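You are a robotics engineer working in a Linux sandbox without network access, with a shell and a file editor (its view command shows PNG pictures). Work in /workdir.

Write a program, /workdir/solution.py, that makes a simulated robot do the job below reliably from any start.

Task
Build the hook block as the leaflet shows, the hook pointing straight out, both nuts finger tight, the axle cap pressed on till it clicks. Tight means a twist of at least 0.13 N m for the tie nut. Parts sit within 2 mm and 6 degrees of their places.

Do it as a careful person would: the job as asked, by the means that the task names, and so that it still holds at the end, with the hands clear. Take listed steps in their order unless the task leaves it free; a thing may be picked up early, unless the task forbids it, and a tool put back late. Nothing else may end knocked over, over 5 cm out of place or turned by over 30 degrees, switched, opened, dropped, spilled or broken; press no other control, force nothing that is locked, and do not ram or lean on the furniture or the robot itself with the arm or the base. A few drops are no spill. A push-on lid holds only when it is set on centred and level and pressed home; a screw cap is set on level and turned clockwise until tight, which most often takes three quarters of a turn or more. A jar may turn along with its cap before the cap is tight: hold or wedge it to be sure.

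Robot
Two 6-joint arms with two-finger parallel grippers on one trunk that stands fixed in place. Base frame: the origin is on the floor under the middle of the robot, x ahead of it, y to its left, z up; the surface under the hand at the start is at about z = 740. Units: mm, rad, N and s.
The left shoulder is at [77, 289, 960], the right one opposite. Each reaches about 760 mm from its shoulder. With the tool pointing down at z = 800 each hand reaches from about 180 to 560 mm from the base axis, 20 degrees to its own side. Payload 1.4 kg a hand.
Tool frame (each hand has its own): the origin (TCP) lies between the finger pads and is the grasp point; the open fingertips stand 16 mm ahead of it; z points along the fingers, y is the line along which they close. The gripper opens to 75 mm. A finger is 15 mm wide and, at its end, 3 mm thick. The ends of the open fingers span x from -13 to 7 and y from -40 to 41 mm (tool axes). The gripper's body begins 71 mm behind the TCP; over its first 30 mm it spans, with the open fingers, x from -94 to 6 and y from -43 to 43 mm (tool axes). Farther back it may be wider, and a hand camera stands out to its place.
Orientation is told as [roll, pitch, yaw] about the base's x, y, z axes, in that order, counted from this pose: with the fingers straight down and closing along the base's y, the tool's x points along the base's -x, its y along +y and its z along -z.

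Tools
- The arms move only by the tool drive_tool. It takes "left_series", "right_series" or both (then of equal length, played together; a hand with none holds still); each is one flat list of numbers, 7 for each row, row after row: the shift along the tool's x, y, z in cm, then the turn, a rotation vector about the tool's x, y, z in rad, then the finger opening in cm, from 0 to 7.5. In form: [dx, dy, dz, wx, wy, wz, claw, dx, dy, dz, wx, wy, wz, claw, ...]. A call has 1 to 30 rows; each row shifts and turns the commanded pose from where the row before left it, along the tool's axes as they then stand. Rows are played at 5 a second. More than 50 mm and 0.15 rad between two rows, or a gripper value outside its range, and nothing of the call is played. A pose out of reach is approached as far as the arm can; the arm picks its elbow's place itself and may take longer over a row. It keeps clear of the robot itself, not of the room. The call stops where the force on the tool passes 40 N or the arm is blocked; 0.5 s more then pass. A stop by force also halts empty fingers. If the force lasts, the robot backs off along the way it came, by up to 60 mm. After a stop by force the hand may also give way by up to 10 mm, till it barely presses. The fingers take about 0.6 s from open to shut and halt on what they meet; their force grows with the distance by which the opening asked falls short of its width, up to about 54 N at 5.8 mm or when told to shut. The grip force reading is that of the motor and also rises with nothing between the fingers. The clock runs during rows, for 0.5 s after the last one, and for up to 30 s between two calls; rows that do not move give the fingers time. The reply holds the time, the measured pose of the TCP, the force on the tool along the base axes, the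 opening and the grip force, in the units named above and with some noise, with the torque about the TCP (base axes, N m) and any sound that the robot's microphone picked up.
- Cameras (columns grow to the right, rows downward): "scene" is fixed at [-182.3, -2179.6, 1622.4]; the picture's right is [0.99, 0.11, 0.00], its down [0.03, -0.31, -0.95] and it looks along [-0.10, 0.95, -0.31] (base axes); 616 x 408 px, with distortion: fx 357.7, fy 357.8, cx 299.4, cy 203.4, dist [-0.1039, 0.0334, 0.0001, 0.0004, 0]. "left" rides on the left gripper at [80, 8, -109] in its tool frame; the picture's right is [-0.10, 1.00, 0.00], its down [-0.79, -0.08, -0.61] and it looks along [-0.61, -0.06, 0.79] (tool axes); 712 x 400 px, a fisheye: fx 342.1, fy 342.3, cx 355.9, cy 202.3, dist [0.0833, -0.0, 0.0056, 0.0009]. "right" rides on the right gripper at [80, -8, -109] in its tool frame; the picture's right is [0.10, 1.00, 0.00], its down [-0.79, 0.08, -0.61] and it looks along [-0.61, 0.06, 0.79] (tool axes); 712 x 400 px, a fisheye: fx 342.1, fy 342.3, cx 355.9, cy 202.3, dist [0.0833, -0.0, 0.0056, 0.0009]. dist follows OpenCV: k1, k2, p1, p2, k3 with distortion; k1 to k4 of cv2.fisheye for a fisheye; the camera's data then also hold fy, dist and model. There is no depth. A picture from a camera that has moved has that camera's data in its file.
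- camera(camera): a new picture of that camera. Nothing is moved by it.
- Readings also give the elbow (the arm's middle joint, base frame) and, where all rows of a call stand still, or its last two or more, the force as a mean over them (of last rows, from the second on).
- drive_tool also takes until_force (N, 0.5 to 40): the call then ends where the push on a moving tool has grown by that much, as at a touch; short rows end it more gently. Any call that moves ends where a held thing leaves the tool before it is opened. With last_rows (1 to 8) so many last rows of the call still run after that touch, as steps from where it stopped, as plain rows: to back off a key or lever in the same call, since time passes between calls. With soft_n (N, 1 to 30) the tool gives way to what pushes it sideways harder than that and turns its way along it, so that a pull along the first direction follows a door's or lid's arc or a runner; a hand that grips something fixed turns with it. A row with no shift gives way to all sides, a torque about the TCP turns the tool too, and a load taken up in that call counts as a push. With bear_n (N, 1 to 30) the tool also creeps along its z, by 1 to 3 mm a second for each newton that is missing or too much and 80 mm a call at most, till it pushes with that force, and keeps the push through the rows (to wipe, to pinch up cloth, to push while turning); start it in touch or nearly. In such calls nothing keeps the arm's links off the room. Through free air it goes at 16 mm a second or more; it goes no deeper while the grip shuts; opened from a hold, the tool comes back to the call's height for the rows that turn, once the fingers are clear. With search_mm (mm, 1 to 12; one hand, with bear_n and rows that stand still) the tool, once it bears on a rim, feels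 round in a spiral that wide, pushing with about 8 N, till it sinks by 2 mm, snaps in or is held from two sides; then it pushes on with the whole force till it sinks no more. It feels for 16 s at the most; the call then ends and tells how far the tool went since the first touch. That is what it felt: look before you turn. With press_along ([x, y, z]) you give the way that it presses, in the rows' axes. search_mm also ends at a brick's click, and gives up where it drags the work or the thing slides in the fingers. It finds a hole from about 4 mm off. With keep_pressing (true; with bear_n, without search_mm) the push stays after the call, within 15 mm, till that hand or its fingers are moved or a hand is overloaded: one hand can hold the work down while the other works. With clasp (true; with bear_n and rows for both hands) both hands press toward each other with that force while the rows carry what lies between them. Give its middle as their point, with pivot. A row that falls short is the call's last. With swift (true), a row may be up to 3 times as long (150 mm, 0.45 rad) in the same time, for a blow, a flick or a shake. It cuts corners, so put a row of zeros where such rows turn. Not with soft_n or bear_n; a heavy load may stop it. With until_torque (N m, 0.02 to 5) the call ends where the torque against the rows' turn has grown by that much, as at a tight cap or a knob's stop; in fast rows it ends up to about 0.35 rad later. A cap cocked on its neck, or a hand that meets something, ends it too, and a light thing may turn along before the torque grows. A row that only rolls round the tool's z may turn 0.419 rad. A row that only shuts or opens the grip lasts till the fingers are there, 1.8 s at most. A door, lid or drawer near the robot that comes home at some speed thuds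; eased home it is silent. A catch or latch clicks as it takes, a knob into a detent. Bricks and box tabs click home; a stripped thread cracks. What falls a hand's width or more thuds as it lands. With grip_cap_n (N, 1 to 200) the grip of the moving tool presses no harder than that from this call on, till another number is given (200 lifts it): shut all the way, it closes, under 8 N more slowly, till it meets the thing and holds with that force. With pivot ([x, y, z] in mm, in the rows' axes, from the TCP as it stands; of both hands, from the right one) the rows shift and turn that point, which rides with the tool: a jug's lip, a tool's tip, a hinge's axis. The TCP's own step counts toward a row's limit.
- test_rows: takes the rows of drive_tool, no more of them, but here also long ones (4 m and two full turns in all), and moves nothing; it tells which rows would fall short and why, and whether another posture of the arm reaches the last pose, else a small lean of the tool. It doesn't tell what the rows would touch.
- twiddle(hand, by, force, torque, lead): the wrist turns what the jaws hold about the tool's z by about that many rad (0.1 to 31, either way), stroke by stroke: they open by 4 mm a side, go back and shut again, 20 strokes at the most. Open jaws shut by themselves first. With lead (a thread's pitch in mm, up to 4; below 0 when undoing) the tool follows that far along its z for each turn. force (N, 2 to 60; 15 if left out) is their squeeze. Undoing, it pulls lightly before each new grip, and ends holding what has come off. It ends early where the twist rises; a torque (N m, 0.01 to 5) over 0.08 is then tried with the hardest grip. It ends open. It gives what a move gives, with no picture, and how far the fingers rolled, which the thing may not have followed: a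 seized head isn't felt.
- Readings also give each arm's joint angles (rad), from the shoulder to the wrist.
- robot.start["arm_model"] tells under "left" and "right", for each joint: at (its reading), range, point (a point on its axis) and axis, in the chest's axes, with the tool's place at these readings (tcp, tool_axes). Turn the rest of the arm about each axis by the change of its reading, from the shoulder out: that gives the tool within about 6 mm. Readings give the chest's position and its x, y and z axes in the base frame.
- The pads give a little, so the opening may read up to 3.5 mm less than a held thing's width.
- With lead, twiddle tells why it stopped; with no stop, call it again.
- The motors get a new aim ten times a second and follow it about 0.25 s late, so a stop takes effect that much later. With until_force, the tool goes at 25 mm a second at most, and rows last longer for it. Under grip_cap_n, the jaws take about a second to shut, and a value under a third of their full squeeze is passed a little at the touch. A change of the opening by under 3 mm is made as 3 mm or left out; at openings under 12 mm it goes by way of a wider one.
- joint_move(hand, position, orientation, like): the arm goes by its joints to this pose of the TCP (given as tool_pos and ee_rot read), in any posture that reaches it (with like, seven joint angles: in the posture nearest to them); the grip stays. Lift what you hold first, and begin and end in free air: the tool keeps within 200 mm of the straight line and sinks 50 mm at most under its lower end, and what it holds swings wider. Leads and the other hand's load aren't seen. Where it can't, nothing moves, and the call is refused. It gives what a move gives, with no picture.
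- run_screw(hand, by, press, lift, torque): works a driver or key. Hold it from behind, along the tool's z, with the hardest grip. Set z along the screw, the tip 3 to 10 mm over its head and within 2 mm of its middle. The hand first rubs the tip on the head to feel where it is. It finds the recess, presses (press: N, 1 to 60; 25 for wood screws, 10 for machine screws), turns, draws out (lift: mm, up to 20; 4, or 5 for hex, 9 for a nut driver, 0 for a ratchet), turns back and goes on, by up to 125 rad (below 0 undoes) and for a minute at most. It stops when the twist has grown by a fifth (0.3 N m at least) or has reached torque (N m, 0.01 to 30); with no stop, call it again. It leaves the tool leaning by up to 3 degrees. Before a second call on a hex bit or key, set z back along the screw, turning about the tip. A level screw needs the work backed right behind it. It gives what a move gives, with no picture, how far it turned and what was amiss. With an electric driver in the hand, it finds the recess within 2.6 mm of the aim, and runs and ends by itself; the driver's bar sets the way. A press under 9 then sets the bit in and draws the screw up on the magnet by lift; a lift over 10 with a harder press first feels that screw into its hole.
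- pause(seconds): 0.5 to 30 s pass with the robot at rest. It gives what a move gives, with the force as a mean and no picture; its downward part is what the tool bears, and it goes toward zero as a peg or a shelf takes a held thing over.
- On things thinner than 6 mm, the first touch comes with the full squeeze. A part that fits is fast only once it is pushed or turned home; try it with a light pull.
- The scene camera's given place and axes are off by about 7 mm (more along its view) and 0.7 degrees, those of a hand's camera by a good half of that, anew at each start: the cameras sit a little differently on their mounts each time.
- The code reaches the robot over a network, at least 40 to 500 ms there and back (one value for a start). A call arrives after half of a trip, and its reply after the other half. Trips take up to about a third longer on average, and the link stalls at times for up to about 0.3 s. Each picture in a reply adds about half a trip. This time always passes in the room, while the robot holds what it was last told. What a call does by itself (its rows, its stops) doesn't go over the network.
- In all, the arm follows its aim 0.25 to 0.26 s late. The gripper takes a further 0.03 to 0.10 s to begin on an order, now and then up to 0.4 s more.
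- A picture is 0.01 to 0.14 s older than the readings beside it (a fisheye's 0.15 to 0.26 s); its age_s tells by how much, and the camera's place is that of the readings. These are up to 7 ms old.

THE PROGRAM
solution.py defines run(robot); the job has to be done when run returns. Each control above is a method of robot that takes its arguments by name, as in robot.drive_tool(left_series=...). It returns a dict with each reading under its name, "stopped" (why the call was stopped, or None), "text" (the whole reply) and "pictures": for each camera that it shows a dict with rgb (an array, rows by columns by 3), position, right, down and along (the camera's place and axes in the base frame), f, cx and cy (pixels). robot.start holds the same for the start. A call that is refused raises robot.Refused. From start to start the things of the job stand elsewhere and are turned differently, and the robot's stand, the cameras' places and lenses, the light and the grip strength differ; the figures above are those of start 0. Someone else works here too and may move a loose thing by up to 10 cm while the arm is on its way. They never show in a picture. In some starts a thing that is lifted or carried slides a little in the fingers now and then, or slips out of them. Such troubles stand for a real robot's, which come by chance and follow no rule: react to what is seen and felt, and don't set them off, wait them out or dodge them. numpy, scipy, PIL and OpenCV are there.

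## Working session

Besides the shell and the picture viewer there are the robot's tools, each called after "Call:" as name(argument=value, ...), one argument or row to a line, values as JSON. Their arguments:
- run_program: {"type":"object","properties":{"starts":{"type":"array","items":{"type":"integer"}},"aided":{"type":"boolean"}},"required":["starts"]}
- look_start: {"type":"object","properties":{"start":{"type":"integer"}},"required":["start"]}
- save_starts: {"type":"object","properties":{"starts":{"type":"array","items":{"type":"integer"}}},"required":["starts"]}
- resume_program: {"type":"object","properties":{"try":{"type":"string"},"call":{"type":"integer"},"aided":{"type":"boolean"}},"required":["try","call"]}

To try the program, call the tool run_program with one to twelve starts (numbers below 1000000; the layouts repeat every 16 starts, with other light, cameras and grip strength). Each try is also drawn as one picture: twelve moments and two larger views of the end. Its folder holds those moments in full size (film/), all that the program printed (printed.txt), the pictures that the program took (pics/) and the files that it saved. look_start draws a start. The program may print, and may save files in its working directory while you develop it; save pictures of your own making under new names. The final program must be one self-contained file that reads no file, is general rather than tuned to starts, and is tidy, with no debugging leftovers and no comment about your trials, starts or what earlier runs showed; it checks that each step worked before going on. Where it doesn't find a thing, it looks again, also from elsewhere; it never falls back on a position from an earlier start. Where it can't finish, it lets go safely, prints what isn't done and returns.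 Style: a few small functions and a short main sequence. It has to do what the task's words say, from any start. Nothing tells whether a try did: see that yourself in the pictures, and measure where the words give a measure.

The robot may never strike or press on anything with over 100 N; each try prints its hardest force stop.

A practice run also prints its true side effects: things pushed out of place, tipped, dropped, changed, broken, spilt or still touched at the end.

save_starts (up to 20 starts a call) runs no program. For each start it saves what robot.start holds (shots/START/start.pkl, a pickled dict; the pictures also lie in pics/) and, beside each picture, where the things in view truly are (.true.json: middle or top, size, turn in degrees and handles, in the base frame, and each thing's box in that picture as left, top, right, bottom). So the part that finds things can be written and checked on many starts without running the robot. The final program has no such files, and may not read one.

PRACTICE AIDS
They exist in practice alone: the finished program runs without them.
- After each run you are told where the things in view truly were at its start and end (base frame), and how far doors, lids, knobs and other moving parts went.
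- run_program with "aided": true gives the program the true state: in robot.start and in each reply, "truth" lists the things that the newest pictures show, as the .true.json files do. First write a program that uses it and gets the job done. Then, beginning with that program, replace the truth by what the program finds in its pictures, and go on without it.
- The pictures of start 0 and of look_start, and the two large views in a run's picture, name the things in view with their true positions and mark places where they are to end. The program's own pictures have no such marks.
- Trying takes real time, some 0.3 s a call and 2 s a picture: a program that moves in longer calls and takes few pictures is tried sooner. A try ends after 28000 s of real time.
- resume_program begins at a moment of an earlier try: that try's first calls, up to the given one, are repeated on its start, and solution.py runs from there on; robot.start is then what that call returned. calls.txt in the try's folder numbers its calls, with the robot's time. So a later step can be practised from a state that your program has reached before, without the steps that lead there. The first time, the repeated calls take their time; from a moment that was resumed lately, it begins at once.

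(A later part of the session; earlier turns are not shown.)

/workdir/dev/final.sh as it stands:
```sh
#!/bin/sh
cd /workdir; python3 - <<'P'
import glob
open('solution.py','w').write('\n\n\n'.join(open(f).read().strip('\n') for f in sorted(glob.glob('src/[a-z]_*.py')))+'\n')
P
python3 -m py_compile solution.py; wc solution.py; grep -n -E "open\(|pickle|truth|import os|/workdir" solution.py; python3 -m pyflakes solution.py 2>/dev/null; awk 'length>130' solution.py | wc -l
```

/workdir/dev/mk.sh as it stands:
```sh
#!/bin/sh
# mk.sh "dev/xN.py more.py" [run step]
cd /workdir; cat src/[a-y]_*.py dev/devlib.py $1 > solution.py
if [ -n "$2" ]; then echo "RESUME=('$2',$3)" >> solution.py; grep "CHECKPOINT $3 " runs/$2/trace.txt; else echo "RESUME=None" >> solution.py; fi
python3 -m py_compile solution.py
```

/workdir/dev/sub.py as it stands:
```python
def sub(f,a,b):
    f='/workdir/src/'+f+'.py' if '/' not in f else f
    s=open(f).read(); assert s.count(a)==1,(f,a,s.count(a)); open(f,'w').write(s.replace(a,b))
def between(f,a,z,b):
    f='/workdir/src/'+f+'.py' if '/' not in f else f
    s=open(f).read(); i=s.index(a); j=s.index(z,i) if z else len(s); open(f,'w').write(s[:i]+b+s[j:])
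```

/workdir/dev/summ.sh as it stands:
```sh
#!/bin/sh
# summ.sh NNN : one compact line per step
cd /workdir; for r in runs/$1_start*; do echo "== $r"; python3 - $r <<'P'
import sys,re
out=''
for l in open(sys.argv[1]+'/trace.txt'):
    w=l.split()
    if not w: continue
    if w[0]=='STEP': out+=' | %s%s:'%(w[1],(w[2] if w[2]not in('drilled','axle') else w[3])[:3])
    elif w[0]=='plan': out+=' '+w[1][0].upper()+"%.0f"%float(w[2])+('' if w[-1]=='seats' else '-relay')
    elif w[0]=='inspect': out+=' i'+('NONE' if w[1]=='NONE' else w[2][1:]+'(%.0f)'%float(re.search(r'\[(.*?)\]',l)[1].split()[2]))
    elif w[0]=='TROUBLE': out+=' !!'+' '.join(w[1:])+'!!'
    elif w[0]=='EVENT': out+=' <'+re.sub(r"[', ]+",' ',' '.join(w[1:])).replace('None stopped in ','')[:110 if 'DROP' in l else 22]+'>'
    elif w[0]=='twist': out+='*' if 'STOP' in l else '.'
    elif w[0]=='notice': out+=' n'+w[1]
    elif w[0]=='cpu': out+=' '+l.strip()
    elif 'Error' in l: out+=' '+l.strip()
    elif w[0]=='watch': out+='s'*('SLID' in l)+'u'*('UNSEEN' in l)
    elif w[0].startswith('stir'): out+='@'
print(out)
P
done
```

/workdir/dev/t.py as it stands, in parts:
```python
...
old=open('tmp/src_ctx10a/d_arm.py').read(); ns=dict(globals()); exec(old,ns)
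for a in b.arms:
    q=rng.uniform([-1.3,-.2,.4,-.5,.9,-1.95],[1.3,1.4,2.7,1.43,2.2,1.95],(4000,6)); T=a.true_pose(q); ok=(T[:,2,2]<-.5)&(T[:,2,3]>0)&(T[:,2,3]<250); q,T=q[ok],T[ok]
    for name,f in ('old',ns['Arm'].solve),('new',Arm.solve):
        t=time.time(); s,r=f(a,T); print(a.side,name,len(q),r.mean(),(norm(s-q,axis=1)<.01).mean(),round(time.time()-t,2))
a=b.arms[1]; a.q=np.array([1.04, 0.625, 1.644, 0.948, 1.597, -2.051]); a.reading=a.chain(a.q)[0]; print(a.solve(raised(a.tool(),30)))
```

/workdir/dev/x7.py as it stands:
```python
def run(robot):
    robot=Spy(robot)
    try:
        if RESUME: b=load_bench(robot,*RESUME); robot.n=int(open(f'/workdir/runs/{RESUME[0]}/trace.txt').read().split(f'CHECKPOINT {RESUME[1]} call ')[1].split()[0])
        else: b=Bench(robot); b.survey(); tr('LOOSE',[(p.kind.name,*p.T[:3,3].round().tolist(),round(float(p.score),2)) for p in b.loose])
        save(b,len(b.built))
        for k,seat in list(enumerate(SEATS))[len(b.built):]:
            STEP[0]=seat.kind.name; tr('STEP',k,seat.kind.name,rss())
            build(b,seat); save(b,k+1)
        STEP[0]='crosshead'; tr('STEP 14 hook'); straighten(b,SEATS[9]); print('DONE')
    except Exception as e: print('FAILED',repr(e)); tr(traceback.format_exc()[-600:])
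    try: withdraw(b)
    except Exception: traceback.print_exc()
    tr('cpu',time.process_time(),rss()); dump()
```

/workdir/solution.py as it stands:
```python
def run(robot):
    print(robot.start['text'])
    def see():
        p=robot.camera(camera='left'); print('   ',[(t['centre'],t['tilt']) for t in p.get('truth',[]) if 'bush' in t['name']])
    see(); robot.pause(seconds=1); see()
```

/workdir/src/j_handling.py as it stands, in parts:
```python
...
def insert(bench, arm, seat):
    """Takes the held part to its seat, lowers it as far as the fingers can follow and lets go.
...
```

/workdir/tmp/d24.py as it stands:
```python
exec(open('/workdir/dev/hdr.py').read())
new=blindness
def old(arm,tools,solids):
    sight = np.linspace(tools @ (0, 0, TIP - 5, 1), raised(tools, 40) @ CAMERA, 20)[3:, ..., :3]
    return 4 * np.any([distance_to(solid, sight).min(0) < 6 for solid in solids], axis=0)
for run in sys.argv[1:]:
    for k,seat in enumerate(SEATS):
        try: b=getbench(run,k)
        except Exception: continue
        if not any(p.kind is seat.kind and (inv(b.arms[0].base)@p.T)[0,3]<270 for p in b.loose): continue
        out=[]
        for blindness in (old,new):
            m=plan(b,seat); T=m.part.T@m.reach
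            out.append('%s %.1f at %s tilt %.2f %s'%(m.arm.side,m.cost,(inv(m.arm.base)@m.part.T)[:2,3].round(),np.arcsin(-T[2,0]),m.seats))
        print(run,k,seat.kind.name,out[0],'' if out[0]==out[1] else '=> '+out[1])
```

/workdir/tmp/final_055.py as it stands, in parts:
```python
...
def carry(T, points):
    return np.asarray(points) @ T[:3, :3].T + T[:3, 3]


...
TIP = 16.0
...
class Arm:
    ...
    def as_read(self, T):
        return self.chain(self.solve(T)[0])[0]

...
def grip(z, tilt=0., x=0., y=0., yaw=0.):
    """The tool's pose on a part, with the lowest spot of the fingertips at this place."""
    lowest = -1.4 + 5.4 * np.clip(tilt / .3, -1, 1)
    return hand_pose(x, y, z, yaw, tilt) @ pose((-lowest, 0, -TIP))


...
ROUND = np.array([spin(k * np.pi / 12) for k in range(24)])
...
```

```bash
cd /workdir && python3 - <<'E'
import sys; sys.path.insert(0,'dev')
from sub import sub
sub('/workdir/tmp/d24.py',"        out=[]\n","        out=[]\n        for a in b.arms:\n            if len(a.state)==30: a.state=np.r_[a.state[:24],0,0,0,a.state[24:]]\n")
E
timeout 550 python3 tmp/d24.py 043_start79 048_start209 048_start212 042_start70 042_start74 042_start69 048_start204
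```

```text
043_start79 1 bush right 4.8 at [ 497. -268.] tilt 0.00 True 
043_start79 4 bush right 8.3 at [220.  89.] tilt -0.25 True 
043_start79 7 spacer right 5.3 at [ 463. -350.] tilt 0.00 True 
043_start79 8 spacer right 5.7 at [ 245. -131.] tilt -0.25 True 
048_start209 0 washer left 8.9 at [419. 160.] tilt 0.38 True 
048_start209 1 bush left 5.6 at [498. 113.] tilt -0.00 True 
048_start209 3 washer left 5.0 at [513. 395.] tilt -0.00 True 
048_start209 4 bush right 9.6 at [201.  89.] tilt -0.50 True 
048_start209 6 washer left 5.6 at [252. 152.] tilt -0.29 True 
048_start209 9 crosshead right 4.5 at [ 268. -228.] tilt -0.24 True 
048_start209 11 nut left 6.0 at [251.  98.] tilt -0.25 True 
048_start209 12 nut right 11.6 at [ 204. -362.] tilt -0.65 True 
042_start70 2 sheave left 5.8 at [348. 249.] tilt -0.00 True 
042_start70 5 sheave left 5.6 at [232. 191.] tilt -0.20 True 
042_start70 11 nut right 4.8 at [ 467. -201.] tilt 0.00 True 
042_start70 12 nut right 5.9 at [ 268. -110.] tilt 0.00 True 
042_start70 13 axle cap right 7.1 at [ 222. -259.] tilt -0.25 True 
042_start74 7 spacer left 5.5 at [480.  22.] tilt 0.40 True 
042_start74 8 spacer left 6.2 at [ 235. -146.] tilt -0.25 True 
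042_start74 11 nut right 4.8 at [ 448. -217.] tilt -0.00 True 
042_start74 12 nut right 9.1 at [ 212. -205.] tilt -0.25 True 
048_start204 1 bush right 5.5 at [ 298. -112.] tilt 0.00 True 
048_start204 4 bush left 8.4 at [214. 258.] tilt -0.50 True 
```

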